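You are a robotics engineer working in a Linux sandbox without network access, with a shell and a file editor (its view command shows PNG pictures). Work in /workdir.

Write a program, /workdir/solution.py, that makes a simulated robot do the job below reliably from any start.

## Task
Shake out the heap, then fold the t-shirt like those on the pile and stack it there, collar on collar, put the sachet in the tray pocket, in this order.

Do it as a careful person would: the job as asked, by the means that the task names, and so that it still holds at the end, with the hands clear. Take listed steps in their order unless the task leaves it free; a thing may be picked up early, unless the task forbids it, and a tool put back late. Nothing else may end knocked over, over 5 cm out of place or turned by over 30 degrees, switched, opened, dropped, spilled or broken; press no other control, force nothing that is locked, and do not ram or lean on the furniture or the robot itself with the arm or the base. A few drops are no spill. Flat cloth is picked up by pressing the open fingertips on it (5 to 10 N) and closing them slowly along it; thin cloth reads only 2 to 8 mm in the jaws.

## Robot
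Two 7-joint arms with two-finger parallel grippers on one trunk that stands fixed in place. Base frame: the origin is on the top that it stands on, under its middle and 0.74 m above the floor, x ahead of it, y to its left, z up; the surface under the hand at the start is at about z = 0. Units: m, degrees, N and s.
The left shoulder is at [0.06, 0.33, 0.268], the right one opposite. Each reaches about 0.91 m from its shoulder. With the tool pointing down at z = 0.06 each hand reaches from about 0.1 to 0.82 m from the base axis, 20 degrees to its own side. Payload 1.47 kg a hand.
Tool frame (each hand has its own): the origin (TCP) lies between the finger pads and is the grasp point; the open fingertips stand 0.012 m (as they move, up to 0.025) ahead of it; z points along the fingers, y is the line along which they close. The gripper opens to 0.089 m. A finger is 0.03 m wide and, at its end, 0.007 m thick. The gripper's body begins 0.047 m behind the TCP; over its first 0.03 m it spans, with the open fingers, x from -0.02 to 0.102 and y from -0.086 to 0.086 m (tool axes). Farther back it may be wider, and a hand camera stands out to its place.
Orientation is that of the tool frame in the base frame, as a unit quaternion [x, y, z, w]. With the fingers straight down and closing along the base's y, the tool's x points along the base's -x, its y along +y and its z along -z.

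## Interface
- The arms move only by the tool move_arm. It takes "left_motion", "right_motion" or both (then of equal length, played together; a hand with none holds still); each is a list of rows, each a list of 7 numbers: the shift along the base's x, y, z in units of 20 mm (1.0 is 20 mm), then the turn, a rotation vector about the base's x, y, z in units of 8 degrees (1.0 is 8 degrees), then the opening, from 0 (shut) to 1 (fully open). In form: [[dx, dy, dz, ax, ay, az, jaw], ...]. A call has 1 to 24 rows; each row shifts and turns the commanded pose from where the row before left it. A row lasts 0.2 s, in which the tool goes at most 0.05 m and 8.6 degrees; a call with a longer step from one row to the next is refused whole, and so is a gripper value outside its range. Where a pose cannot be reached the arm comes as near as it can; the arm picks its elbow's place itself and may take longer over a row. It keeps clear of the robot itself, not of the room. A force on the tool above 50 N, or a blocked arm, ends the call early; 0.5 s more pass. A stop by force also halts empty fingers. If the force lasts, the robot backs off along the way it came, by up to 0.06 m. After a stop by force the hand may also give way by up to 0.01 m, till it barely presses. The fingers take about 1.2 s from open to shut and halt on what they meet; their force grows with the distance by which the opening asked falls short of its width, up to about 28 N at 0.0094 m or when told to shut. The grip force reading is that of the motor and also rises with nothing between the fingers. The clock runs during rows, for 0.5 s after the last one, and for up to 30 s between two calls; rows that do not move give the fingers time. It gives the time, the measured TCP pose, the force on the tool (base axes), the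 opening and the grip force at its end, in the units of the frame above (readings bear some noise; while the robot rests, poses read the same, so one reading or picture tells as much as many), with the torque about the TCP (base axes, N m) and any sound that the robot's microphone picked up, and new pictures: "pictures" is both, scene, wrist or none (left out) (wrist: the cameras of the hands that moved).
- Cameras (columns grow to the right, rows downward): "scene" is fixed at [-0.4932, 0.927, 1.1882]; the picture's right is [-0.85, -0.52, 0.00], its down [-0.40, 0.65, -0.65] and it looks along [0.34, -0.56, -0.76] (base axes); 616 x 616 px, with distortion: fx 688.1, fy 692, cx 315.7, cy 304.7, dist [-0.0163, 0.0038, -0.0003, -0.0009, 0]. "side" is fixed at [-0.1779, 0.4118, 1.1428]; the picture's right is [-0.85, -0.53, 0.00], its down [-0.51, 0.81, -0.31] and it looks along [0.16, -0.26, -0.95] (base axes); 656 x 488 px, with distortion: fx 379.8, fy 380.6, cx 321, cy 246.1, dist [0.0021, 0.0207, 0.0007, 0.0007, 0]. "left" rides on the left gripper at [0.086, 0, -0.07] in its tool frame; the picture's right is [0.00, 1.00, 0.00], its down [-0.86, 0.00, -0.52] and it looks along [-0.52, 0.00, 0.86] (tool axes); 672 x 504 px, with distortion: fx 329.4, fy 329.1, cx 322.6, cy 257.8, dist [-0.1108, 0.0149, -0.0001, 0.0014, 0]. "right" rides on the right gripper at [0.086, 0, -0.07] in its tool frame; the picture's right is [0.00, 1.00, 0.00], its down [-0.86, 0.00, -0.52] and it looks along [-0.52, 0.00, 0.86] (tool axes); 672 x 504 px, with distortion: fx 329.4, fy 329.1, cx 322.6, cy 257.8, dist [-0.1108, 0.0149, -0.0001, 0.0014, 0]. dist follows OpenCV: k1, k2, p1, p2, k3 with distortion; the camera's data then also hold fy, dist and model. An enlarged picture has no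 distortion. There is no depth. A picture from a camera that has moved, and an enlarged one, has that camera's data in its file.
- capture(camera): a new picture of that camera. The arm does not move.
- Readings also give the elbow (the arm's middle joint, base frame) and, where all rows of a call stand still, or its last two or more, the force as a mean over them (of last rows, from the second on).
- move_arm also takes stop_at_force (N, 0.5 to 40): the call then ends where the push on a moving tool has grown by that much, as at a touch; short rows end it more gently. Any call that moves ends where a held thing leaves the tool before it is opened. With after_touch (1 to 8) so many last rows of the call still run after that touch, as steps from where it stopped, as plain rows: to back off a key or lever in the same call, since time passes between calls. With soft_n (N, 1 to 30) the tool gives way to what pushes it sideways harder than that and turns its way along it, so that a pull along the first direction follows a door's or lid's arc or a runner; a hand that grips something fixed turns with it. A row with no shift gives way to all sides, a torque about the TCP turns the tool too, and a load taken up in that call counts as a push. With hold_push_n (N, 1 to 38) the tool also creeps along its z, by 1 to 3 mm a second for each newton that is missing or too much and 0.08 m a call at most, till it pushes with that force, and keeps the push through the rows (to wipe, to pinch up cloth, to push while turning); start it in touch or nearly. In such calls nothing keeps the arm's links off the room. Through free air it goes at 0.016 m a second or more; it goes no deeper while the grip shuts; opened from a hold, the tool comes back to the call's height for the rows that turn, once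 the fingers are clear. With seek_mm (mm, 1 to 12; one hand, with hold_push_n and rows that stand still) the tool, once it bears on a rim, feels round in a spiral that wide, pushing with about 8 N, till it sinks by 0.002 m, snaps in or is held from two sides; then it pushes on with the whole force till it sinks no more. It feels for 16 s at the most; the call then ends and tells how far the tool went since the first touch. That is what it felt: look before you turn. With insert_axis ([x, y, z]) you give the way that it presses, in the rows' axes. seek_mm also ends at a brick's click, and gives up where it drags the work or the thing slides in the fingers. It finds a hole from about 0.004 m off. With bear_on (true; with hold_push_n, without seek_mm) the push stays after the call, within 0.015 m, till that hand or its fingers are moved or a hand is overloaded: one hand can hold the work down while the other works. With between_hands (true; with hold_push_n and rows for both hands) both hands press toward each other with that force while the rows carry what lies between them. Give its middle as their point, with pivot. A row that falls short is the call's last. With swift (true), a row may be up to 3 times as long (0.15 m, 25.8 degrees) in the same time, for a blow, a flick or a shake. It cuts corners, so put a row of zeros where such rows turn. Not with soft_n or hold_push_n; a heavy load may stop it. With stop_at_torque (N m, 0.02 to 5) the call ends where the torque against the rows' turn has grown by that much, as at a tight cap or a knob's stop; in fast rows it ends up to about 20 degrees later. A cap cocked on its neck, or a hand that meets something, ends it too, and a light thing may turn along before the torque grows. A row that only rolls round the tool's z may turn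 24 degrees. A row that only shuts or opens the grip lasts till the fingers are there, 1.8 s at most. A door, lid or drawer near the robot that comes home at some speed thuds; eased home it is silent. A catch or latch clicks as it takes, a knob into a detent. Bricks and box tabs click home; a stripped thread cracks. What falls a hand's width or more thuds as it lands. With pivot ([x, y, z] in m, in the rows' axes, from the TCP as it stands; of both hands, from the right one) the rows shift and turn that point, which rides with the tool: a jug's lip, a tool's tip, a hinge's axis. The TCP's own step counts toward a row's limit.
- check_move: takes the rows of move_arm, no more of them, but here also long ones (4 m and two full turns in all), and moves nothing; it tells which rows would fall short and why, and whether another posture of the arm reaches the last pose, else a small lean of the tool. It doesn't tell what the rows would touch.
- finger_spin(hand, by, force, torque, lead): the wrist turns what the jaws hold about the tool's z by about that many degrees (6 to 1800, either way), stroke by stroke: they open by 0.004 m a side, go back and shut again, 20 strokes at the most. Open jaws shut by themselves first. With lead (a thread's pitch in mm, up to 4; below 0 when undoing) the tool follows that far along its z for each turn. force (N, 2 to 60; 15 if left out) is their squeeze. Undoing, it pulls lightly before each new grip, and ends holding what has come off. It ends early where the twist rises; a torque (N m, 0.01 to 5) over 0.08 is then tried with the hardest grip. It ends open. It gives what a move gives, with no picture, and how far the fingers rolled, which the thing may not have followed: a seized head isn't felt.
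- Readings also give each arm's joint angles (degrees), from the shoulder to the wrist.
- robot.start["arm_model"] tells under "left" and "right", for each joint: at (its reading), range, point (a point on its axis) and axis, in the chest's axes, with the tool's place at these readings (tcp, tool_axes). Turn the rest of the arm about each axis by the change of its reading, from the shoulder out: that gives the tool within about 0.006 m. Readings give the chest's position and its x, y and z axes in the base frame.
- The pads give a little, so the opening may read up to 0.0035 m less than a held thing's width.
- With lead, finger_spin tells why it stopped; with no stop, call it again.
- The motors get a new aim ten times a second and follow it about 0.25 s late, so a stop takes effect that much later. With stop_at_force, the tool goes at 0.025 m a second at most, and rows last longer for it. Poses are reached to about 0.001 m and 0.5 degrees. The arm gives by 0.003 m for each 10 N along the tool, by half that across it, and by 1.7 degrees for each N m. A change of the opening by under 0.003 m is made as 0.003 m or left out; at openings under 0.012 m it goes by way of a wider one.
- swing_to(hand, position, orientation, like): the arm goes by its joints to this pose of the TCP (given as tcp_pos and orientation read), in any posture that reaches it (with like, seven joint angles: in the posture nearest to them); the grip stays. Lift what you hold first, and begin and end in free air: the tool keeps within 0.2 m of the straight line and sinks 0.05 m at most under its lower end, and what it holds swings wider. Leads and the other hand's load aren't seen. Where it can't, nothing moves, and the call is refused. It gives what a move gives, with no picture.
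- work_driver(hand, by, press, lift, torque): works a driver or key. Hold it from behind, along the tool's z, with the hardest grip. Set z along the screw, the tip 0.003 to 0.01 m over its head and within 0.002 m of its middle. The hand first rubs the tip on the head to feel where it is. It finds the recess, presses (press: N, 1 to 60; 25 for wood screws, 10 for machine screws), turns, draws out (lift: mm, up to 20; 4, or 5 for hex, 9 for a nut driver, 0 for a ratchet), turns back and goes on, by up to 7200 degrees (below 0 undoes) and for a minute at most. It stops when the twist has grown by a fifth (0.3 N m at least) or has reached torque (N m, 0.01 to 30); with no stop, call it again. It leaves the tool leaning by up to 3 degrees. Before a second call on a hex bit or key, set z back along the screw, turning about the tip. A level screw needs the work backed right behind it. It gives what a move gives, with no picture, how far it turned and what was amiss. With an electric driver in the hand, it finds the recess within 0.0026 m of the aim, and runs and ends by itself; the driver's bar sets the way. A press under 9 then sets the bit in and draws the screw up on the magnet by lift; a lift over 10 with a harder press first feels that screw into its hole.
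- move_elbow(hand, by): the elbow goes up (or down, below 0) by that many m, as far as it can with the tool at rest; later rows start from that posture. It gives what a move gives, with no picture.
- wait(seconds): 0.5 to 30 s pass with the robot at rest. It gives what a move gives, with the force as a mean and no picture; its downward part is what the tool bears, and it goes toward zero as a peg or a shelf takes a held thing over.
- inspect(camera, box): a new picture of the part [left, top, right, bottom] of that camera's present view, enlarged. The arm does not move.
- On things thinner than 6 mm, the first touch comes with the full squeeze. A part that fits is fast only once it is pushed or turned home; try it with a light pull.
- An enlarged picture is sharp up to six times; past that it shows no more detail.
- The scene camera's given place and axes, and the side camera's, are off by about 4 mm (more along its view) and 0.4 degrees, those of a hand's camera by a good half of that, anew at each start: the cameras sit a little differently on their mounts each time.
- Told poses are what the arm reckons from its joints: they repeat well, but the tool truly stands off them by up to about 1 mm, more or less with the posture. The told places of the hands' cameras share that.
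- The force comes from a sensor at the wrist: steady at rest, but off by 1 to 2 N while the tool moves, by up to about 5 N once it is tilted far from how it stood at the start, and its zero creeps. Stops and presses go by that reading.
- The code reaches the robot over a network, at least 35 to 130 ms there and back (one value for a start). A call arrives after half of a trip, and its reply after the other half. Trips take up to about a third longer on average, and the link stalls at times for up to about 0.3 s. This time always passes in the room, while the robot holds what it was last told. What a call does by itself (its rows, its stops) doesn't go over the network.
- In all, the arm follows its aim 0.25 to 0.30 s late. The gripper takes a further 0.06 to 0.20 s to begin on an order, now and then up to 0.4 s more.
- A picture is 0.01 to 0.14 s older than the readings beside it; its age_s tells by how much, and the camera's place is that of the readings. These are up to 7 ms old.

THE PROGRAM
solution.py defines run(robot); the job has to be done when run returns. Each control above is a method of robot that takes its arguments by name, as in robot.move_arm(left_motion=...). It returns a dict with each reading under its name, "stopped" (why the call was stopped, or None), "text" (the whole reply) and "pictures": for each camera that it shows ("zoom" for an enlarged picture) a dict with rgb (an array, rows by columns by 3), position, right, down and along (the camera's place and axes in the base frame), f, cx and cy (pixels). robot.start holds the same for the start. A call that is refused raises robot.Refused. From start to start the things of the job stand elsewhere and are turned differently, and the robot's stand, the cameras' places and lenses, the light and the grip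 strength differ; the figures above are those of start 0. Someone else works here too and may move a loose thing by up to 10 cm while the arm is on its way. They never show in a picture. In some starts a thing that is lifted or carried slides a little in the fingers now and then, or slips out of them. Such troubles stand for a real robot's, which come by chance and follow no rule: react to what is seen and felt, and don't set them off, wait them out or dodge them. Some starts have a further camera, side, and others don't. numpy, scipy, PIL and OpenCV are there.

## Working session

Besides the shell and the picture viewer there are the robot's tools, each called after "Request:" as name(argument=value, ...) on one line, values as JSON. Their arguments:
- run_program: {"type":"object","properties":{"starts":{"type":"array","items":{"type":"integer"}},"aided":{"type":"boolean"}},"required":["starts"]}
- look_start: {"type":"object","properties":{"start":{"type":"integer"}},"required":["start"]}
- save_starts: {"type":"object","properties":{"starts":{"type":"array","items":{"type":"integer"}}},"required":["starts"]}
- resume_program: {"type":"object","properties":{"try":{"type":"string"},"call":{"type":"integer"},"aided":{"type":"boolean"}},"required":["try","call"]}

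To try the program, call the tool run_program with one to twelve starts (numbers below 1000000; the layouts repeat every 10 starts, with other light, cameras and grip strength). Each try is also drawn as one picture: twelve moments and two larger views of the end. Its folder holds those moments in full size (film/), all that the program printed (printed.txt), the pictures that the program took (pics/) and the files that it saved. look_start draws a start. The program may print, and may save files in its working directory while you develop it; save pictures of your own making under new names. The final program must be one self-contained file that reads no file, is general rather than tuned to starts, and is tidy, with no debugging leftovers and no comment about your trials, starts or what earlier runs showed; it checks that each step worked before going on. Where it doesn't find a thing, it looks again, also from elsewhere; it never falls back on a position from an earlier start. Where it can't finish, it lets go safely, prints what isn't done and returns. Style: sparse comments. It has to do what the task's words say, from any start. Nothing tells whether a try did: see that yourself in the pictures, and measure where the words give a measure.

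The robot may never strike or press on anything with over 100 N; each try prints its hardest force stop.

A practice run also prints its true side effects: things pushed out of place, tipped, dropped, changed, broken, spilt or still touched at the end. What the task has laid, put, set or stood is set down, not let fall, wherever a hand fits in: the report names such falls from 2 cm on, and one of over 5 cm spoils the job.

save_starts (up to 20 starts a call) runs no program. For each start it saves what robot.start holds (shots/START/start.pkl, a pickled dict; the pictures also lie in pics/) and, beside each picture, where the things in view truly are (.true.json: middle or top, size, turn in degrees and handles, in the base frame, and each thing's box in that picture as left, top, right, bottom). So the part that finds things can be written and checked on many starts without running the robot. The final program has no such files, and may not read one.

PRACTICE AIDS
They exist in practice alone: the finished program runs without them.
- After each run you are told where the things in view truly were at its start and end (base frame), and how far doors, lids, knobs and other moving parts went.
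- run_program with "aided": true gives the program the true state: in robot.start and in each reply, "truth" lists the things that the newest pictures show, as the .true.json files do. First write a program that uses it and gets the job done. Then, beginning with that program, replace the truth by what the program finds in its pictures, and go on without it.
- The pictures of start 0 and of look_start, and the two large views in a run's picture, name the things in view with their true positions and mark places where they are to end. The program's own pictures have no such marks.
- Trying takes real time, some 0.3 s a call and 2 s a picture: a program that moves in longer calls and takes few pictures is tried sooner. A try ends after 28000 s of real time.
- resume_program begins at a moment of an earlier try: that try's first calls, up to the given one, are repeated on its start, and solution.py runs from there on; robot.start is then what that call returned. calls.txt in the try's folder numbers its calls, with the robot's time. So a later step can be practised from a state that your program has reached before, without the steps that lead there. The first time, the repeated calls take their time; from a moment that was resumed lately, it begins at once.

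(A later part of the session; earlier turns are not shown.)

```bash
cd /workdir; ls; ls dev runs; cat dev/base.py; cat dev/kin.py; cat dev/mk.sh
```

```text
dev
pics
runs
shots
solution.py
start0
view
dev:
base.py
exp.py
geo.py
kin.py
mk.sh
mont.py
or.py
sh.py
t1.py
tow.py
truth0.json
truth1.json
truth2.json
truth3.json
truth4.json
truth5.json
truth6.json
truth7.json
truth8.json
truth9.json

runs:
002_start4
003_start4
004_start14
004_start4
005_start4
006_start4
007_start4
008_start4
009_start4
010_start4
011_start4
012_start4
013_start4
014_start4
015_start4
016_start20
016_start21
016_start22
016_start23
016_start24
016_start25
016_start26
016_start27
016_start28
016_start29
import time, pickle, json
import numpy as np, cv2
from scipy.spatial.transform import Rotation as Rot

def tool(yaw=0.0, pitch=0.0, roll=0.0):
    """fingers down; yaw about z; pitch>0 tips the fingers toward the yawed +x; roll>0 toward yawed +y"""
    return Rot.from_euler('ZYX', [yaw, -pitch, roll], degrees=True) * Rot.from_quat([0, 1, 0, 0])

def LOG(*a):
    with open('log.txt', 'a') as f: print(*a, file=f)

class Bot:
    def __init__(s, robot):
        s.robot = robot; s.r = robot.start; s.t0 = time.time(); s.n = 0
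        s.jaw = {h: (1.0 if s.r[h + '_gripper_width'] > 0.08 else 0.0 if s.r[h + '_gripper_width'] < 0.012 else s.r[h + '_gripper_width'] / 0.089) for h in ('left', 'right')}
    def pos(s, h): return np.array(s.r[h + '_tcp_pos'])
    def rot(s, h): return Rot.from_quat(s.r[h + '_orientation'])
    def call(s, name, **k):
        t = time.time(); r = getattr(s.robot, name)(**k); s.n += 1
        if 'left_tcp_pos' in r: s.r = r
        msg = f"#{s.n} {name} t={r.get('t')} real={time.time()-t:.1f} stop={str(r.get('stopped'))[:60]}"
        if 'left_tcp_pos' in r:
            for h in ('left', 'right'):
                if h + '_motion' in k or k.get('hand') == h or name == 'wait':
                    msg += f"\n     {h[0]} {r[h+'_tcp_pos']} w={r[h+'_gripper_width']} g={r[h+'_grip_force']} F={r[h+'_ft_force']} q={r[h+'_joint angles']}"
        LOG(msg)
        return r
    def shot(s, cam):
        r = s.call('capture', camera=cam); return r['pictures'][cam]
    def truth(s, r=None):
        for t in (r or s.r).get('truth', []) if isinstance((r or s.r).get('truth', []), list) else (r or s.r)['truth'].get('things', []):
            if 'own_corners' in t: LOG('   TRUTH', t['own_corners'], 'neck', t['neck'], 'open', t['lies_open'], 'top', t['top_z'])
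    def go(s, left=None, right=None, speed=0.2, turn=40, hold=0, **k):
        """left/right: waypoint or list of waypoints (pos, rot, jaw); None keeps"""
        W = {h: (w if isinstance(w, list) else [w]) for h, w in (('left', left), ('right', right)) if w is not None}
        cur = {h: (s.pos(h), s.rot(h), s.jaw[h]) for h in W}
        rows = {h: [] for h in W}
        for i in range(max(len(w) for w in W.values())):
            nxt = {}; n = 1
            for h, w in W.items():
                t = tuple(w[min(i, len(w) - 1)]) + (None, None, None)
                p = cur[h][0] if t[0] is None else np.array(t[0], float)
                R = cur[h][1] if t[1] is None else t[1]
                j = cur[h][2] if t[2] is None else t[2]
                nxt[h] = (p, R, j)
                n = max(n, np.linalg.norm(p - cur[h][0]) / (0.2 * speed), np.degrees((R * cur[h][1].inv()).magnitude()) / (0.2 * turn))
            n = int(np.ceil(n - 1e-6))
            for h in W:
                d = (nxt[h][0] - cur[h][0]) / n / 0.02
                a = (nxt[h][1] * cur[h][1].inv()).as_rotvec(degrees=True) / n / 8
                rows[h] += [[*map(float, d), *map(float, a), float(cur[h][2] + (nxt[h][2] - cur[h][2]) * (m + 1) / n)] for m in range(n)]
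            cur = nxt
        for h in W:
            s.jaw[h] = cur[h][2]; rows[h] += [[0] * 6 + [cur[h][2]]] * hold
        N = len(next(iter(rows.values())))
        pics = k.pop('pictures', 'none')
        for a in range(0, N, 24):
            r = s.call('move_arm', **{h + '_motion': rows[h][a:a + 24] for h in W}, pictures=pics if a + 24 >= N else 'none', **k)
            if r['stopped']: break
        if not r['stopped']:
            for h in W:
                if np.linalg.norm(s.pos(h) - cur[h][0]) > 0.015: LOG(r['text']); raise RuntimeError('short ' + h)
        return r
    def rows(s, left=None, right=None, **k):
        W = {h + '_motion': [list(map(float, x)) for x in w] for h, w in (('left', left), ('right', right)) if w is not None}
        for h, w in W.items(): s.jaw[h[:-7]] = w[-1][6]
        k.setdefault('pictures', 'none')
        return s.call('move_arm', **W, **k)
    def swing(s, h, p, R, swivel=0.0):
        if not hasattr(s, 'C'): s.C = {k: Chain(s.robot.start if 'arm_model' in s.robot.start else pickle.load(open('/workdir/shots/4/start.pkl', 'rb')), k) for k in ('left', 'right')}
        q, e = s.C[h].ik(p, R, swivel=swivel)
        return s.call('swing_to', hand=h, position=[float(x) for x in p], orientation=[float(x) for x in R.as_quat()], like=[float(x) for x in q])
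    def aim(s, target, dist, yaw, tilt):
        """tool pose whose camera looks at target from dist, tilted from straight down toward yaw"""
        R = tool(yaw, tilt - 31.2); M = R.as_matrix()
        along = M @ np.array([-0.518, 0, 0.855])
        return np.array(target) - dist * along - M @ np.array([0.086, 0, -0.07]), R
    def pinch(s, hands, push=6, n=6, pictures='none'):
        R = {}
        for h in hands:
            j = s.jaw[h]
            R[h] = [[0, 0, 0, 0, 0, 0, j]] * 2 + [[0, 0, 0, 0, 0, 0.02 * (-1) ** k, x] for k, x in enumerate(np.linspace(j, 0, n + 1)[1:])] + [[0] * 7]
        s.rows(**R, hold_push_n=push, pictures=pictures)
    def T(s):
        return [t for t in s.r['truth'] if 'own_corners' in t][0]
    def view(s):
        s.go(left=([0.44, 0.16, 0.36], tool(180, -15), 1), right=([0.44, -0.16, 0.36], tool(180, -15), 1), speed=0.24, pictures='wrist'); s.truth()
    def pinch2(s, inward, push=6, n=6, pictures='none', keep=1.0):
        R = {}
        for h, d in inward.items():
            j = s.jaw[h]; step = np.array([*d, 0]) * keep * (j * 0.089 - 0.004) / 2 / n / 0.02
            R[h] = [[0, 0, 0, 0, 0, 0, j]] * 2 + [[*step, 0, 0, 0, x] for x in np.linspace(j, 0, n + 1)[1:]] + [[0] * 7]
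        s.rows(**R, hold_push_n=push, pictures=pictures)
    def view0(s):
        s.go(left=([0.36, 0.16, 0.33], tool(0, -10), 1), right=([0.36, -0.16, 0.33], tool(0, -10), 1), speed=0.24, pictures='wrist'); s.truth()
class Chain:
    """Arm kinematics from the robot's own arm model."""
    def __init__(s, start, hand):
        m = start['arm_model'][hand]; c = np.array(start['chest position'])
        s.q0 = np.array(m['at']); s.lim = np.array(m['range']); s.side = 1 if hand == 'left' else -1
        s.pt = np.array(m['point']) + c; s.ax = np.array(m['axis']); s.ax /= np.linalg.norm(s.ax, axis=1)[:, None]
        s.tcp = np.array(m['tcp']) + c; s.R = Rot.from_matrix(np.array(m['tool_axes']).T).as_matrix()
    def fk(s, q):
        R = np.eye(3); t = np.zeros(3); P = []; A = []
        Ts = Rot.from_rotvec(s.ax * np.radians(np.asarray(q) - s.q0)[:, None]).as_matrix()
        for p, a, T in zip(s.pt, s.ax, Ts):
            P.append(R @ p + t); A.append(R @ a)
            t = t + R @ (p - T @ p); R = R @ T
        return R @ s.tcp + t, R @ s.R, np.array(P), np.array(A)
    def ik(s, p, R, q=None, swivel=0.0, iters=60):
        p = np.asarray(p, float); M = R.as_matrix()
        if q is None:
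            w = p - 0.2 * M[:, 2] - s.pt[0]
            seeds = [np.array([-s.side * np.degrees(np.arctan2(w[1], w[0])), -10, 0, 110, 0, 70, j7]) for j7 in (0, -120, 120)]
        else: seeds = [np.array(q, float)]
        best = None
        for q in seeds:
            for i in range(iters):
                x, X, P, A = s.fk(q)
                e = np.r_[p - x, 0.3 * Rot.from_matrix(M @ X.T).as_rotvec(), 0.01 * np.radians(swivel - q[2])]
                J = np.vstack([np.cross(A, x - P).T, 0.3 * A.T, 0.01 * np.eye(7)[2]])
                d = np.degrees(np.linalg.solve(J.T @ J + 1e-5 * np.eye(7), J.T @ e))
                q = np.clip(q + d * min(1, 20 / (np.abs(d).max() + 1e-9)), s.lim[:, 0] + 2, s.lim[:, 1] - 2)
                if np.abs(d).max() < 0.02: break
            cost = np.linalg.norm(e[:6]) + 2e-6 * np.abs(q[[4, 6]]).sum()
            if best is None or cost < best[0]: best = cost, q, np.linalg.norm(e[:6])
        return best[1], best[2]
#!/bin/bash
cat /workdir/dev/base.py /workdir/dev/kin.py - > /workdir/solution.py
```

```bash
cd /workdir; cat dev/exp.py; cat dev/tow.py; cat dev/geo.py; cat dev/mont.py; cat dev/sh.py; cat dev/or.py; cat dev/truth4.json; nproc; free -g
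```

```text
def side(b, sg, yc, tip, hem, e=0.0945):
    far, near = ('left', 'right') if sg > 0 else ('right', 'left')
    op = 0.045
    inner = {near: np.array([tip[0], tip[1] - sg * 0.036]), far: np.array([hem[0] - 0.025, hem[1] - sg * 0.032])}
    vm = {near: 0.204, far: 0.157 - 0.032}
    R = tool(0, 0, -sg * 3)
    b.swing(far, [0.56, sg * 0.19, 0.14], R, swivel=30)
    b.swing(near, [0.31, sg * 0.05, 0.14], R)
    b.go(**{h: [([p[0], p[1] + sg * op / 2, 0.08], R, 0.5), ([p[0], p[1] + sg * op / 2, 0.03],)] for h, p in inner.items()}, speed=0.24, pictures='wrist')
    b.pinch2({h: [0, -sg] for h in inner}, pictures='wrist'); b.truth()
    W = {}; end = {}
    for h in inner:
        p0 = b.pos(h); v0 = sg * (p0[1] - yc); v1 = 2 * e + 0.006 - vm[h] + 0.004
        c, a = (v0 + v1) / 2, (v0 - v1) / 2
        hgt = 0.75 * (vm[h] - e)
        W[h] = [([p0[0], yc + sg * (c + a * np.cos(t)), 0.028 + hgt * np.sin(t) + 0.017 * t / np.pi], tool(0)) for t in np.linspace(0, np.pi, 7)[1:]]
        end[h] = W[h][-1][0]
    b.go(**W, speed=0.15, pictures='both'); b.truth()
    b.go(**{h: (None, None, 0.2) for h in inner})
    b.go(**{h: [([p[0], p[1] - sg * 0.045, 0.04],), ([p[0], p[1] - sg * 0.045, 0.1],)] for h, p in end.items()}, speed=0.08, pictures='wrist')
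    b.go(**{far: ([0.52, sg * 0.16, 0.2],), near: ([0.32, -sg * 0.16, 0.2],)}, speed=0.24)
    b.view0()

def run(robot):
    b = Bot(robot)
    b.swing('left', [0.36, 0.18, 0.3], tool(0)); b.swing('right', [0.36, -0.18, 0.3], tool(0))
    side(b, -1, -0.006, (0.312, -0.243), (0.625, -0.163))
    c = np.array(b.T()['own_corners'])[:, :2]
    side(b, 1, c[0][1] - 0.16, c[3] + [-0.01, 0.022], c[0] - [0, 0.003])
def axle_path(a0, h0, goal, hg, xrun, r=0.05):
    """poses (point, heading) of the axle: straight, right turn, run, left turn"""
    U = lambda h: np.array([np.cos(np.radians(h)), np.sin(np.radians(h))])
    out = []
    a1 = a0 + U(h0) * max(0, (a0[0] - xrun - r))
    c1 = a1 + r * U(h0 - 90); c2 = goal + r * U(hg + 90)
    d = c2 - c1; hm = np.degrees(np.arctan2(d[1], d[0]) - np.arcsin(2 * r / np.linalg.norm(d)))
    out.append((a1, h0))
    for h in np.linspace(h0, hm, 13)[1:]: out.append((c1 + r * U(h + 90), h))
    for h in np.linspace(hm, hg, 13): out.append((c2 + r * U(h - 90), h))
    return [(a + 0.14 * U(h), h) for a, h in out]
import json, numpy as np, cv2, pickle
def load(path):
    p=json.load(open(path.replace('.png','.json')))
    for k in ('position','right','down','along'): p[k]=np.array(p[k],float)
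    p['rgb']=cv2.imread(path)[:,:,::-1].copy()
    return p
def project(p,X):
    X=np.asarray(X,float); d=X-p['position']
    z=d@p['along']; z=np.where(z>1e-4,z,1e-4)
    x=d@p['right']/z; y=d@p['down']/z
    k=p.get('dist')
    if k is not None:
        r2=np.minimum(x*x+y*y,3.0); g=1+k[0]*r2+k[1]*r2**2+k[4]*r2**3
        x,y=x*g+2*k[2]*x*y+k[3]*(r2+2*x*x), y*g+k[2]*(r2+2*y*y)+2*k[3]*x*y
    return np.stack([p['f']*x+p['cx'],p.get('fy',p['f'])*y+p['cy']],-1)
def ray(p,uv):
    uv=np.asarray(uv,float).reshape(-1,1,2)
    K=np.array([[p['f'],0,p['cx']],[0,p.get('fy',p['f']),p['cy']],[0,0,1]])
    n=cv2.undistortPointsIter(uv,K,np.array(p.get('dist',np.zeros(5)),float),None,None,(3,30,1e-9)).reshape(-1,2)
    return n[:,:1]*p['right']+n[:,1:]*p['down']+p['along']
def onplane(p,uv,z=0):
    r=ray(p,uv); return p['position']+r*((z-p['position'][2])/r[:,2:])
def ortho(p,x0=-0.15,x1=0.75,y0=-0.5,y1=0.8,res=0.001,z=0,grid=0.1):
    xs=np.arange(x1,x0,-res); ys=np.arange(y1,y0,-res)
    X,Y=np.meshgrid(xs,ys,indexing='ij')
    uv=project(p,np.stack([X,Y,np.full_like(X,z)],-1)).astype(np.float32)
    im=cv2.remap(p['rgb'],uv[...,0],uv[...,1],cv2.INTER_CUBIC)[:,:,::-1].copy()
    if grid:
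        ov=im.copy()
        for x in np.arange(np.ceil(x0/grid),x1/grid)*grid:
            r=int(round((x1-x)/res)); cv2.line(ov,(0,r),(im.shape[1],r),(255,255,255),1); cv2.putText(im,f'{x:.2f}',(2,r-2),0,0.4,(0,255,255),1);cv2.putText(ov,f'{x:.2f}',(2,r-2),0,0.4,(0,255,255),1)
        for y in np.arange(np.ceil(y0/grid),y1/grid)*grid:
            c=int(round((y1-y)/res)); cv2.line(ov,(c,0),(c,im.shape[0]),(255,255,255),1); cv2.putText(im,f'{y:.2f}',(c+2,12),0,0.4,(0,255,255),1);cv2.putText(ov,f'{y:.2f}',(c+2,12),0,0.4,(0,255,255),1)
        im=cv2.addWeighted(im,0.75,ov,0.25,0)
    return im
import sys, cv2, numpy as np
def mont(ims, cols, w=None, labels=None):
    h0=max(i.shape[0] for i in ims); w0=max(i.shape[1] for i in ims)
    s=1 if w is None else w/w0
    H,W=int(h0*s),int(w0*s)
    rows=(len(ims)+cols-1)//cols
    out=np.zeros((rows*H,cols*W,3),np.uint8)
    for k,i in enumerate(ims):
        if i.ndim==2: i=np.dstack([i]*3)
        j=cv2.resize(i,(min(W,int(i.shape[1]*s)),min(H,int(i.shape[0]*s))),interpolation=cv2.INTER_AREA)
        if labels: cv2.putText(j,str(labels[k]),(5,18),0,0.6,(0,0,0),3);cv2.putText(j,str(labels[k]),(5,18),0,0.6,(0,255,255),1)
        out[k//cols*H:k//cols*H+j.shape[0],k%cols*W:k%cols*W+j.shape[1]]=j
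    return out
if __name__=='__main__':
    o,cols,w=sys.argv[1],int(sys.argv[2]),int(sys.argv[3]); fs=sys.argv[4:]
    cv2.imwrite(o,mont([cv2.imread(f) for f in fs],cols,w,['/'.join(f.split('/')[-3:]).replace('pics/','').replace('.png','')[-30:] for f in fs]))
import sys,glob,os
sys.path.insert(0,'/workdir/dev')
from geo import *; from mont import mont
d=sorted(glob.glob('/workdir/runs/'+sys.argv[1]+'*'))[-1]
cols=int(sys.argv[2]); w=int(sys.argv[3]); pat=sys.argv[4] if len(sys.argv)>4 else ''
import re
fs=[f for f in sorted(glob.glob(d+'/pics/*.png')) if not os.path.basename(f).startswith('000') and re.search(pat,os.path.basename(f))]
cv2.imwrite('/workdir/view/a.jpg',mont([cv2.imread(f) for f in fs],cols,w,[os.path.basename(f)[:-4] for f in fs]))
print(d,len(fs))
import sys,glob,os,re
sys.path.insert(0,'/workdir/dev')
from geo import *; from mont import mont
d=sorted(glob.glob('/workdir/runs/'+sys.argv[1]+'*'))[-1]
pat=sys.argv[2]; box=[float(x) for x in sys.argv[3].split(',')] if len(sys.argv)>3 else [0.12,0.7,-0.32,0.32,0.0008,0.004]
fs=[f for f in sorted(glob.glob(d+'/pics/*.png')) if re.search(pat,os.path.basename(f))]
cv2.imwrite('/workdir/view/a.jpg',mont([ortho(load(f),*box,grid=0.05) for f in fs],min(len(fs),int(sys.argv[4]) if len(sys.argv)>4 else 3),labels=[os.path.basename(f)[:-4] for f in fs]))
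{"S": {"name": "sachet", "centre": [0.11, -0.163, 0.011], "size": [0.048, 0.07, 0.022], "yaw": -64.0, "tilt": 0, "foot_top_z": [0.0, 0.022]}, "K": {"name": "tray pocket", "top": [-0.014, 0.571, 0.008], "size": [0.234, 0.074], "yaw": 93.0}, "F": {"name": "folded t-shirt", "centre": [0.152, 0.577, 0.039], "size": [0.189, 0.229, 0.021], "yaw": -86.0, "tilt": 0, "foot_top_z": [0.029, 0.05]}, "B": {"name": "folded t-shirt", "centre": [0.162, 0.581, 0.018], "size": [0.189, 0.229, 0.021], "yaw": -88.0, "tilt": 0, "foot_top_z": [0.006, 0.03]}}2
               total        used        free      shared  buff/cache   available
Mem:               3           0           3           0           0           3
Swap:              0           0           0
```

View /workdir/start0/pics/000_scene.png

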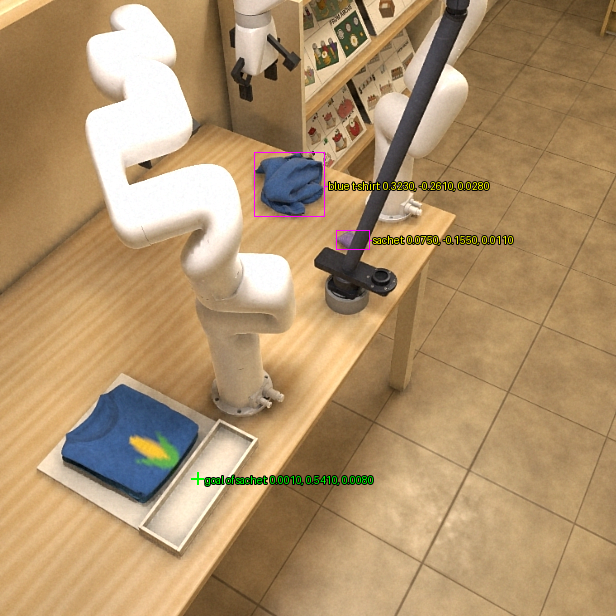

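```bash
cd /workdir; cat solution.py | sed -n '/^def run/,$p'; ls runs/016_start20 runs/016_start20/pics; for r in 004 005 006 007 008 009 010 011 012 013 014 015; do echo == $r; ls runs/${r}_start4; done | tr '\n' ' '; python dev/sh.py 016_start20 3 560 ''
```

```text
def run(robot):
    b = Bot(robot)
    for h, s in (('left', 1), ('right', -1)):
        p, R = b.aim([0.33, s * 0.13, 0], 0.52, 180, 0); b.swing(h, p, R)
    b.shot('left'); b.shot('right')
    p, R = b.aim([0.14, 0.56, 0.03], 0.38, 180, 8); b.swing('left', p, R); r = b.call('capture', camera='left')
    p, R = b.aim([0.14, 0.56, 0.03], 0.36, 180, 40); b.swing('left', p, R); b.shot('left')
    S = [t for t in b.r['truth'] + robot.start['truth'] if t['name'] == 'sachet']
    K = [t for t in b.r['truth'] + r['truth'] + robot.start['truth'] if t['name'] == 'tray pocket'][0]
    LOG(r['truth'])
    a = np.radians(K['yaw']); u = np.array([np.cos(a), np.sin(a)])
    b.swing('left', [*(K['top'][:2] + 0.06 * u), 0.2], tool(K['yaw'] - 90)); b.shot('left')
    for off in (0, 0.02, 0.04):
        q = K['top'][:2] + off * u
        r = chk(b, 'left', [([*q, 0.15], tool(K['yaw'] - 90), 0.8), ([*q, 0.08], tool(K['yaw'] - 90), 0.8), ([*q, 0.036], tool(K['yaw'] - 90), 0.8)])
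        LOG('pocket', off, r)
    b.swing('left', [0.35, 0.35, 0.25], tool(270))
    b.swing('right', [0.4, -0.3, 0.25], tool(180))
    b.swing('left', [0.2, -0.08, 0.25], tool(180)); r = b.call('capture', camera='left')
    S = [t for t in r['truth'] if t['name'] == 'sachet'][0]; c = S['centre'][:2]
    for dy in (0, 90, 270):
        y = (S['yaw'] + 270 + dy) % 360
        r = chk(b, 'left', [([*c, 0.2], tool(y), 1), ([*c, 0.1], tool(y), 1), ([*c, 0.028], tool(y), 1)])
        LOG('sachet left', y, r['text'])
    b.swing('left', [0.35, 0.2, 0.25], tool(180))
    b.swing('right', [0.25, -0.15, 0.25], tool(180))
    for dy in (0, 90, 270):
        y = (S['yaw'] + 270 + dy) % 360
        r = chk(b, 'right', [([*c, 0.2], tool(y), 1), ([*c, 0.1], tool(y), 1), ([*c, 0.028], tool(y), 1)])
        LOG('sachet right', y, r['text'])
runs/016_start20:
calls.txt
film
film.png
log.txt
pics
printed.txt
solution.py

runs/016_start20/pics:
000_left.json
000_left.png
000_right.json
000_right.png
000_scene.json
000_scene.png
000_side.json
000_side.png
004_left.json
004_left.png
005_right.json
005_right.png
007_left.json
007_left.png
010_left.json
010_left.png
012_left.json
012_left.png
020_left.json
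020_left.png
== 004 calls.txt film film.png pics printed.txt solution.py == 005 calls.txt film film.png log.txt pics printed.txt solution.py == 006 calls.txt film film.png log.txt pics printed.txt solution.py == 007 calls.txt film film.png log.txt pics printed.txt solution.py == 008 calls.txt film film.png log.txt pics printed.txt solution.py == 009 calls.txt film film.png log.txt pics printed.txt solution.py == 010 calls.txt film film.png log.txt pics printed.txt solution.py == 011 calls.txt film film.png log.txt pics printed.txt solution.py == 012 calls.txt film film.png log.txt pics printed.txt solution.py == 013 calls.txt film film.png log.txt pics printed.txt solution.py == 014 calls.txt film film.png log.txt pics printed.txt solution.py == 015 calls.txt film film.png log.txt pics printed.txt solution.py /workdir/runs/016_start20 6
```

```bash
cd /workdir; for r in 004 005 006 007 008 011; do echo "=========== $r"; sed -n '/^def run/,$p' runs/${r}_start4/solution.py; done
```

```text
=========== 004
def run(robot):
    b = Bot(robot); T0 = time.time(); print('wall', T0)
    A = np.array([0.264, -0.079]); B = np.array([0.345, -0.258])
    two = robot.start['left_tcp_pos'][0] < 0.4
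    b.swing('right', [0.36, -0.28, 0.22], tool(150))
    b.swing('left', [0.30, 0.05, 0.22], tool(217))
    if two:
        b.go(left=[([*A, 0.1], tool(217), 0.55), ([*A, 0.028],)], right=[([*B, 0.1], tool(165), 0.55), ([*B, 0.03],)])
        b.pinch(['left', 'right'], jaw=0.55)
        b.go(left=[([0.27, -0.06, 0.15], tool(200)), ([0.26, 0.19, 0.48], tool(180))], right=[([0.33, -0.27, 0.15], tool(170)), ([0.26, -0.17, 0.48], tool(180))], speed=0.24, pictures='both'); b.truth()
        for k in range(2):
            r = [[0, 0, -5, 0, 0, 0, 0], [0, 0, 5, 0, 0, 0, 0]] * 2
        b.rows(left=r, right=r, swift=True, pictures='scene'); b.truth(); b.shot('side')
        b.go(left=([0.26, 0.32, 0.48],), right=([0.26, -0.30, 0.48],), speed=0.05, stop_at_force=3, pictures='both'); b.truth(); b.shot('side')
        yl, yr = b.pos('left')[1] - 0.005, b.pos('right')[1] + 0.005
        b.go(left=[([0.24, yl, 0.36],), ([0.56, yl, 0.04],)], right=[([0.24, yr, 0.36],), ([0.56, yr, 0.04],)], speed=0.24, pictures='scene'); b.truth()
        b.go(left=[(None, None, 0.5), (None, None, 0.5), ([0.5, 0.3, 0.33], tool(180), 1)], right=[(None, None, 0.5), (None, None, 0.5), ([0.5, -0.2, 0.33], tool(180), 1)], speed=0.24, pictures='both'); b.truth(); b.shot('side')
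    else:
        b.go(left=[([*A, 0.1], tool(217), 0.55), ([*A, 0.028],)], right=[([0.3, -0.3, 0.3], tool(150))])
        b.pinch(['left'], jaw=0.55)
        b.go(left=[([0.27, -0.08, 0.25], tool(200)), ([0.26, 0.0, 0.53], tool(180))], speed=0.24, pictures='both'); b.truth()
        r = [[0, 0, -5, 0, 0, 0, 0], [0, 0, 5, 0, 0, 0, 0]] * 2
        b.rows(left=r, swift=True, pictures='scene'); b.truth(); b.shot('side')
        b.go(left=[([0.28, -0.1, 0.5],), ([0.42, 0.1, 0.25],), ([0.45, 0.35, 0.04],)], speed=0.24, pictures='scene'); b.truth()
        b.go(left=[(None, None, 0.5), (None, None, 0.5), ([0.45, 0.3, 0.33], tool(180), 1)], right=[(), (), ([0.45, -0.1, 0.33], tool(180), 1)], speed=0.24, pictures='both'); b.truth(); b.shot('side')
    b.call('wait', seconds=1); b.call('wait', seconds=1); b.call('wait', seconds=1)
    print('wall', time.time(), time.time() - T0)
=========== 005
def run(robot):
    b = Bot(robot)
    L = np.array([0.304, 0.188]); R = np.array([0.294, -0.129])
    gl = L + [0.012, -0.02]; gr = R + [0.012, 0.02]
    b.go(left=([*gl, 0.07], tool(268), 0.5), right=([*gr, 0.07], tool(88), 0.5), speed=0.24)
    b.go(left=([*gl, 0.028],), right=([*gr, 0.028],), speed=0.1, pictures='wrist')
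    b.pinch(['left', 'right'], pictures='wrist'); b.truth()
    w = 0.137
    b.go(left=[([0.33, 0.02 + w, 0.2], tool(270)), ([0.26, 0.01 + w, 0.52],)], right=[([0.33, 0.02 - w, 0.2], tool(90)), ([0.26, 0.01 - w, 0.52],)], speed=0.24, pictures='both'); b.truth()
    r = [[0, 0, -4, 0, 0, 0, 0], [0, 0, 4, 0, 0, 0, 0]] * 2
    b.rows(left=r, right=r, swift=True, pictures='both'); b.truth()
    P = [(0.2, 0.49), (0.24, 0.43), (0.32, 0.32), (0.6, 0.04)]
    b.go(left=[([x, 0.01 + w, z],) for x, z in P], right=[([x, 0.01 - w, z],) for x, z in P], speed=0.24, pictures='both'); b.truth()
    b.go(left=[(None, None, 0.4), ([0.6, 0.01 + w, 0.1],), ([0.47, 0.2, 0.33], tool(180), 1)], right=[(None, None, 0.4), ([0.6, 0.01 - w, 0.1],), ([0.47, -0.2, 0.33], tool(180), 1)], speed=0.24, pictures='both'); b.truth()
=========== 006
def run(robot):
    b = Bot(robot); b.jaw = {'left': 0, 'right': 0}
    w = 0.138
    P = [(0.15, 0.47), (0.19, 0.41), (0.30, 0.29), (0.55, 0.055), (0.585, 0.036)]
    b.go(left=[([x, w, z],) for x, z in P], right=[([x, -w, z],) for x, z in P], speed=0.24, pictures='wrist'); b.truth()
    b.go(left=(None, None, 0.17), right=(None, None, 0.17))
    b.go(left=[([0.627, w, 0.032],), ([0.627, w, 0.08],)], right=[([0.627, -w, 0.032],), ([0.627, -w, 0.08],)], speed=0.08, pictures='wrist')
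    b.go(left=([0.5, 0.17, 0.2],), right=([0.5, -0.17, 0.2],), speed=0.24)
    b.view()
    c = np.array(b.T()['own_corners'])[:, :2]
    SL, SR = sorted(c[2:], key=lambda p: -p[1])
    gl, gr = SL + [0.022, -0.012], SR + [0.022, 0.012]
    b.go(left=[([*gl, 0.07], tool(165), 0.5), ([*gl, 0.03],)], right=[([*gr, 0.07], tool(195), 0.5), ([*gr, 0.03],)], speed=0.24, pictures='wrist')
    b.pinch(['left', 'right'], pictures='wrist'); b.truth()
    b.go(left=([*(gl + [-0.015, 0.0]), 0.045],), right=([*(gr + [-0.015, 0.0]), 0.045],), speed=0.1)
    b.go(left=([*(gl + [-0.025, 0.05]), 0.036],), right=([*(gr + [-0.025, -0.05]), 0.036],), speed=0.05, stop_at_force=2, pictures='wrist'); b.truth()
    b.go(left=(None, None, 0.17), right=(None, None, 0.17))
    l, r = b.pos('left') + [-0.01, 0.04, 0], b.pos('right') + [-0.01, -0.04, 0]
    b.go(left=[([*l[:2], 0.032],), ([*l[:2], 0.08],)], right=[([*r[:2], 0.032],), ([*r[:2], 0.08],)], speed=0.08)
    b.view()
=========== 007
def run(robot):
    b = Bot(robot)
    b.swing('left', [0.36, 0.18, 0.3], tool(0)); b.swing('right', [0.36, -0.18, 0.3], tool(0))
    side(b, -1, -0.006, (0.312, -0.243), (0.625, -0.163))
    c = np.array(b.T()['own_corners'])[:, :2]
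    side(b, 1, c[0][1] - 0.16, c[3] + [-0.01, 0.022], c[0] - [0, 0.003])
=========== 008
def run(robot):
    b = Bot(robot)
    b.swing('left', [0.36, 0.18, 0.3], tool(0)); b.swing('right', [0.36, -0.18, 0.3], tool(0))
    side(b, -1, -0.006, (0.312, -0.243), (0.625, -0.163))
    c = np.array(b.T()['own_corners'])[:, :2]
    side(b, 1, c[0][1] - 0.16, c[3] + [-0.01, 0.022], c[0] - [0, 0.003])
=========== 011
def run(robot):
    b = Bot(robot)
    yc = -0.010; xi = 0.25; op = 0.055
    H = {'left': (1, 270), 'right': (-1, 90)}
    R = lambda h, t=0: tool(H[h][1], 0, H[h][0] * t)
    for h in H: b.swing(h, [0.27, H[h][0] * 0.15, 0.2], R(h))
    b.go(**{h: [([xi - op / 2, yc + H[h][0] * 0.066, 0.1], R(h, 3), op / 0.089), ([xi - op / 2, yc + H[h][0] * 0.066, 0.031],)] for h in H}, pictures='wrist')
    b.pinch2({h: [1, 0] for h in H}, pictures='wrist'); b.truth()
    x1 = 0.605
    W = {}
    for h in H:
        p0 = b.pos(h); c, a = (p0[0] + x1) / 2, (x1 - p0[0]) / 2
        W[h] = [([c - a * np.cos(t), yc + H[h][0] * 0.068, 0.028 + 0.12 * np.sin(t) + 0.035 * t / np.pi], R(h, 10 * t / np.pi)) for t in np.linspace(0, np.pi, 9)[1:]]
    b.go(**{h: W[h][:4] for h in H}, speed=0.15, pictures='both')
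    b.go(**{h: W[h][4:] for h in H}, speed=0.15, pictures='both'); b.truth()
    b.go(**{h: (None, None, 0.25) for h in H})
    b.go(**{h: [([x1 + 0.05, yc + H[h][0] * 0.068, 0.058], R(h, 14)), ([x1 + 0.05, yc + H[h][0] * 0.068, 0.12],)] for h in H}, speed=0.08, pictures='wrist')
    b.go(**{h: ([0.5, H[h][0] * 0.15, 0.22], R(h), 1) for h in H}, speed=0.24, pictures='wrist'); b.truth()
```

```bash
cd /workdir; for r in 012 013 014 015; do echo "=========== $r"; sed -n '/^def run/,$p' runs/${r}_start4/solution.py; done; tail -60 runs/015_start4/calls.txt | cut -c1-100 | tail -8
```

```text
=========== 012
def run(robot):
    b = Bot(robot)
    b.swing('right', [0.33, -0.25, 0.25], tool(90))
    op = 0.045; xi = 0.447 + 0.033; yc = -0.006
    b.go(left=[([xi - op / 2, yc, 0.1], tool(270, 0, 3), op / 0.089), ([xi - op / 2, yc, 0.033],)], pictures='wrist')
    b.pinch2({'left': [1, 0]}, keep=0.3, pictures='wrist'); b.truth()
    from scipy.interpolate import CubicSpline
    p0 = b.pos('left')
    K = np.array([p0[:2], [0.40, 0.02], [0.36, 0.10], [0.37, 0.20], [0.42, 0.32], [0.46, 0.43], [0.455, 0.53], [0.39, 0.60], [0.30, 0.605], [0.18, 0.583], [0.055, 0.571]])
    s = np.r_[0, np.cumsum(np.linalg.norm(np.diff(K, axis=0), axis=1))]
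    P = CubicSpline(s, K)(np.linspace(0, s[-1], 33))
    tail = p0[:2] + [0.15, 0]; W = []
    for p in P[1:]:
        d = (p - tail) / np.linalg.norm(p - tail); tail = p - 0.15 * d
        head = np.degrees(np.arctan2(d[1], d[0])) % 360
        z = 0.045 if p[1] < 0.45 else np.interp(p[0], [0.055, 0.2, 0.36, 0.46], [0.09, 0.125, 0.125, 0.045])
        W.append(([p[0], p[1], z], tool(head + 90)))
        LOG(np.round(p, 3), round(head), z)
    b.go(left=W[:12], speed=0.2, turn=42, pictures='both'); b.truth()
    b.go(left=W[12:22], speed=0.2, turn=42, pictures='both'); b.truth()
    p, R = b.aim([0.3, 0.58, 0.05], 0.4, 110, 65); b.swing('right', p, R); b.shot('right')
    b.go(left=W[22:26], speed=0.2, turn=42, pictures='both'); b.truth(); b.shot('right')
    b.go(left=W[26:], speed=0.2, turn=42, pictures='both'); b.truth(); b.shot('right')
    b.go(left=(None, None, 0.4))
    p = b.pos('left')
    b.go(left=(p + [-0.01, 0, 0.06],), pictures='both')
    p, R = b.aim([0.14, 0.57, 0.05], 0.3, 180, 10); b.jaw['left'] = 1
    b.swing('right', [0.33, -0.25, 0.25], tool(90))
    b.go(left=(p, R), pictures='wrist')
    p, R = b.aim([0.15, 0.57, 0.05], 0.3, 180, 65); b.go(left=(p, R), pictures='wrist'); b.truth()
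=========== 013
def run(robot):
    b = Bot(robot); b.jaw['left'] = 0
    p0 = b.pos('left')
    b.go(left=[(p0 + [0.0, 0, 0.06], tool(270)), (p0 + [0.02, 0, 0.16],), (p0 + [0.03, 0, 0.30],)], speed=0.15, pictures='both'); b.truth()
    p, R = b.aim([0.48, 0, 0.2], 0.35, 80, 80); b.swing('right', p, R); b.shot('right')
    c = np.array([0.152, 0.577]); a = np.radians(3); u = np.array([np.cos(a), np.sin(a)])
    P = lambda s, z: [*(c + s * u), z]
    b.go(left=[([0.45, 0.35, 0.33], tool(272)), (P(0.2, 0.33), tool(273)), (P(0.13, 0.32),)], speed=0.2, pictures='both'); b.truth()
    p, R = b.aim([0.25, 0.58, 0.12], 0.4, 110, 75); b.swing('right', p, R); b.shot('right')
    b.go(left=[(P(0.09, 0.28),), (P(0.03, 0.24),)], speed=0.12, pictures='both'); b.truth(); b.shot('right')
    b.go(left=[(P(-0.04, 0.185),), (P(-0.085, 0.125),), (P(-0.10, 0.088),)], speed=0.12, pictures='both'); b.truth(); b.shot('right')
    b.go(left=(None, None, 0.4))
    p = b.pos('left')
    b.go(left=(p + [-0.005, 0, 0.06],), pictures='both')
    p, R = b.aim([0.14, 0.57, 0.05], 0.3, 180, 10); b.jaw['left'] = 1
    b.swing('right', [0.33, -0.25, 0.25], tool(90))
    b.go(left=(p, R), pictures='wrist')
    p, R = b.aim([0.15, 0.57, 0.05], 0.3, 180, 65); b.go(left=(p, R), pictures='wrist'); b.truth()
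=========== 014
def run(robot):
    b = Bot(robot); b.jaw['left'] = 0
    p0 = b.pos('left')
    c = np.array([0.152, 0.577]); a = np.radians(3); u = np.array([np.cos(a), np.sin(a)])
    P = lambda s, z: [*(c + s * u), z]
    W = [([*p, 0.045], tool(h + 90)) for p, h in axle_path(p0[:2] + [0.14, 0], 180, c + 0.33 * u, 183, 0.49)]
    b.go(left=W, speed=0.2, turn=42, pictures='both'); b.truth()
    p, R = b.aim([0.3, 0.58, 0.03], 0.42, 100, 35); b.swing('right', p, R); b.shot('right')
    b.go(left=[(P(0.15, 0.115),), (P(0.10, 0.125),)], speed=0.12, pictures='scene'); b.truth(); b.shot('right')
    for s in (0.06, 0.02, -0.02, -0.06):
        b.go(left=(P(s, 0.125),), speed=0.12, pictures='scene'); b.truth()
    b.shot('right')
    b.go(left=(P(-0.095, 0.105),), speed=0.12, pictures='scene'); b.truth()
    b.go(left=(P(-0.10, 0.092),), speed=0.12, pictures='both'); b.truth()
    b.go(left=(None, None, 0.3))
    p = b.pos('left')
    b.go(left=(p + [0, 0, 0.06],))
    p, R = b.aim([0.14, 0.57, 0.05], 0.3, 180, 10); b.jaw['left'] = 1
    b.swing('right', [0.33, -0.25, 0.25], tool(90))
    b.go(left=(p, R), pictures='wrist')
    p, R = b.aim([0.15, 0.57, 0.05], 0.3, 180, 65); b.go(left=(p, R), pictures='wrist'); b.truth()
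    LOG(b.r['truth'])
=========== 015
def run(robot):
    b = Bot(robot); b.jaw['left'] = 0
    p0 = b.pos('left')
    c = np.array([0.152, 0.577]); a = np.radians(3); u = np.array([np.cos(a), np.sin(a)])
    P = lambda s, z: [*(c + s * u), z]
    b.go(left=[([0.35, 0.63, 0.05], tool(255)), ([0.36, 0.67, 0.05], tool(240)), ([0.34, 0.66, 0.05], tool(250)), ([0.325, 0.61, 0.06], tool(270)), ([0.32, 0.575, 0.08], tool(280))], speed=0.15, turn=42); b.truth()
    b.swing('right', [0.40, 0.27, 0.30], tool(100, 20)); b.shot('right')
    b.go(left=[(P(0.15, 0.115), tool(273)), (P(0.10, 0.125),)], speed=0.12, pictures='scene'); b.truth(); b.shot('right')
    for s in (0.06, 0.02, -0.02, -0.06):
        b.go(left=(P(s, 0.125),), speed=0.12, pictures='scene'); b.truth()
    b.shot('right')
    b.go(left=(P(-0.095, 0.105),), speed=0.12, pictures='scene'); b.truth()
    b.go(left=(P(-0.10, 0.092),), speed=0.12, pictures='both'); b.truth()
    b.go(left=(None, None, 0.3))
    p = b.pos('left')
    b.go(left=(p + [0, 0, 0.06],))
    p, R = b.aim([0.14, 0.57, 0.05], 0.3, 180, 10); b.jaw['left'] = 1
    b.swing('right', [0.33, -0.25, 0.25], tool(90))
    b.go(left=(p, R), pictures='wrist')
    p, R = b.aim([0.15, 0.57, 0.05], 0.3, 180, 65); b.go(left=(p, R), pictures='wrist'); b.truth()
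    LOG(b.r['truth'])
66 162.1 s capture
67 163.0 s move_arm
68 163.8 s move_arm
69 165.0 s move_arm
70 165.9 s move_arm
71 169.1 s swing_to
72 172.1 s move_arm
73 174.2 s move_arm
```

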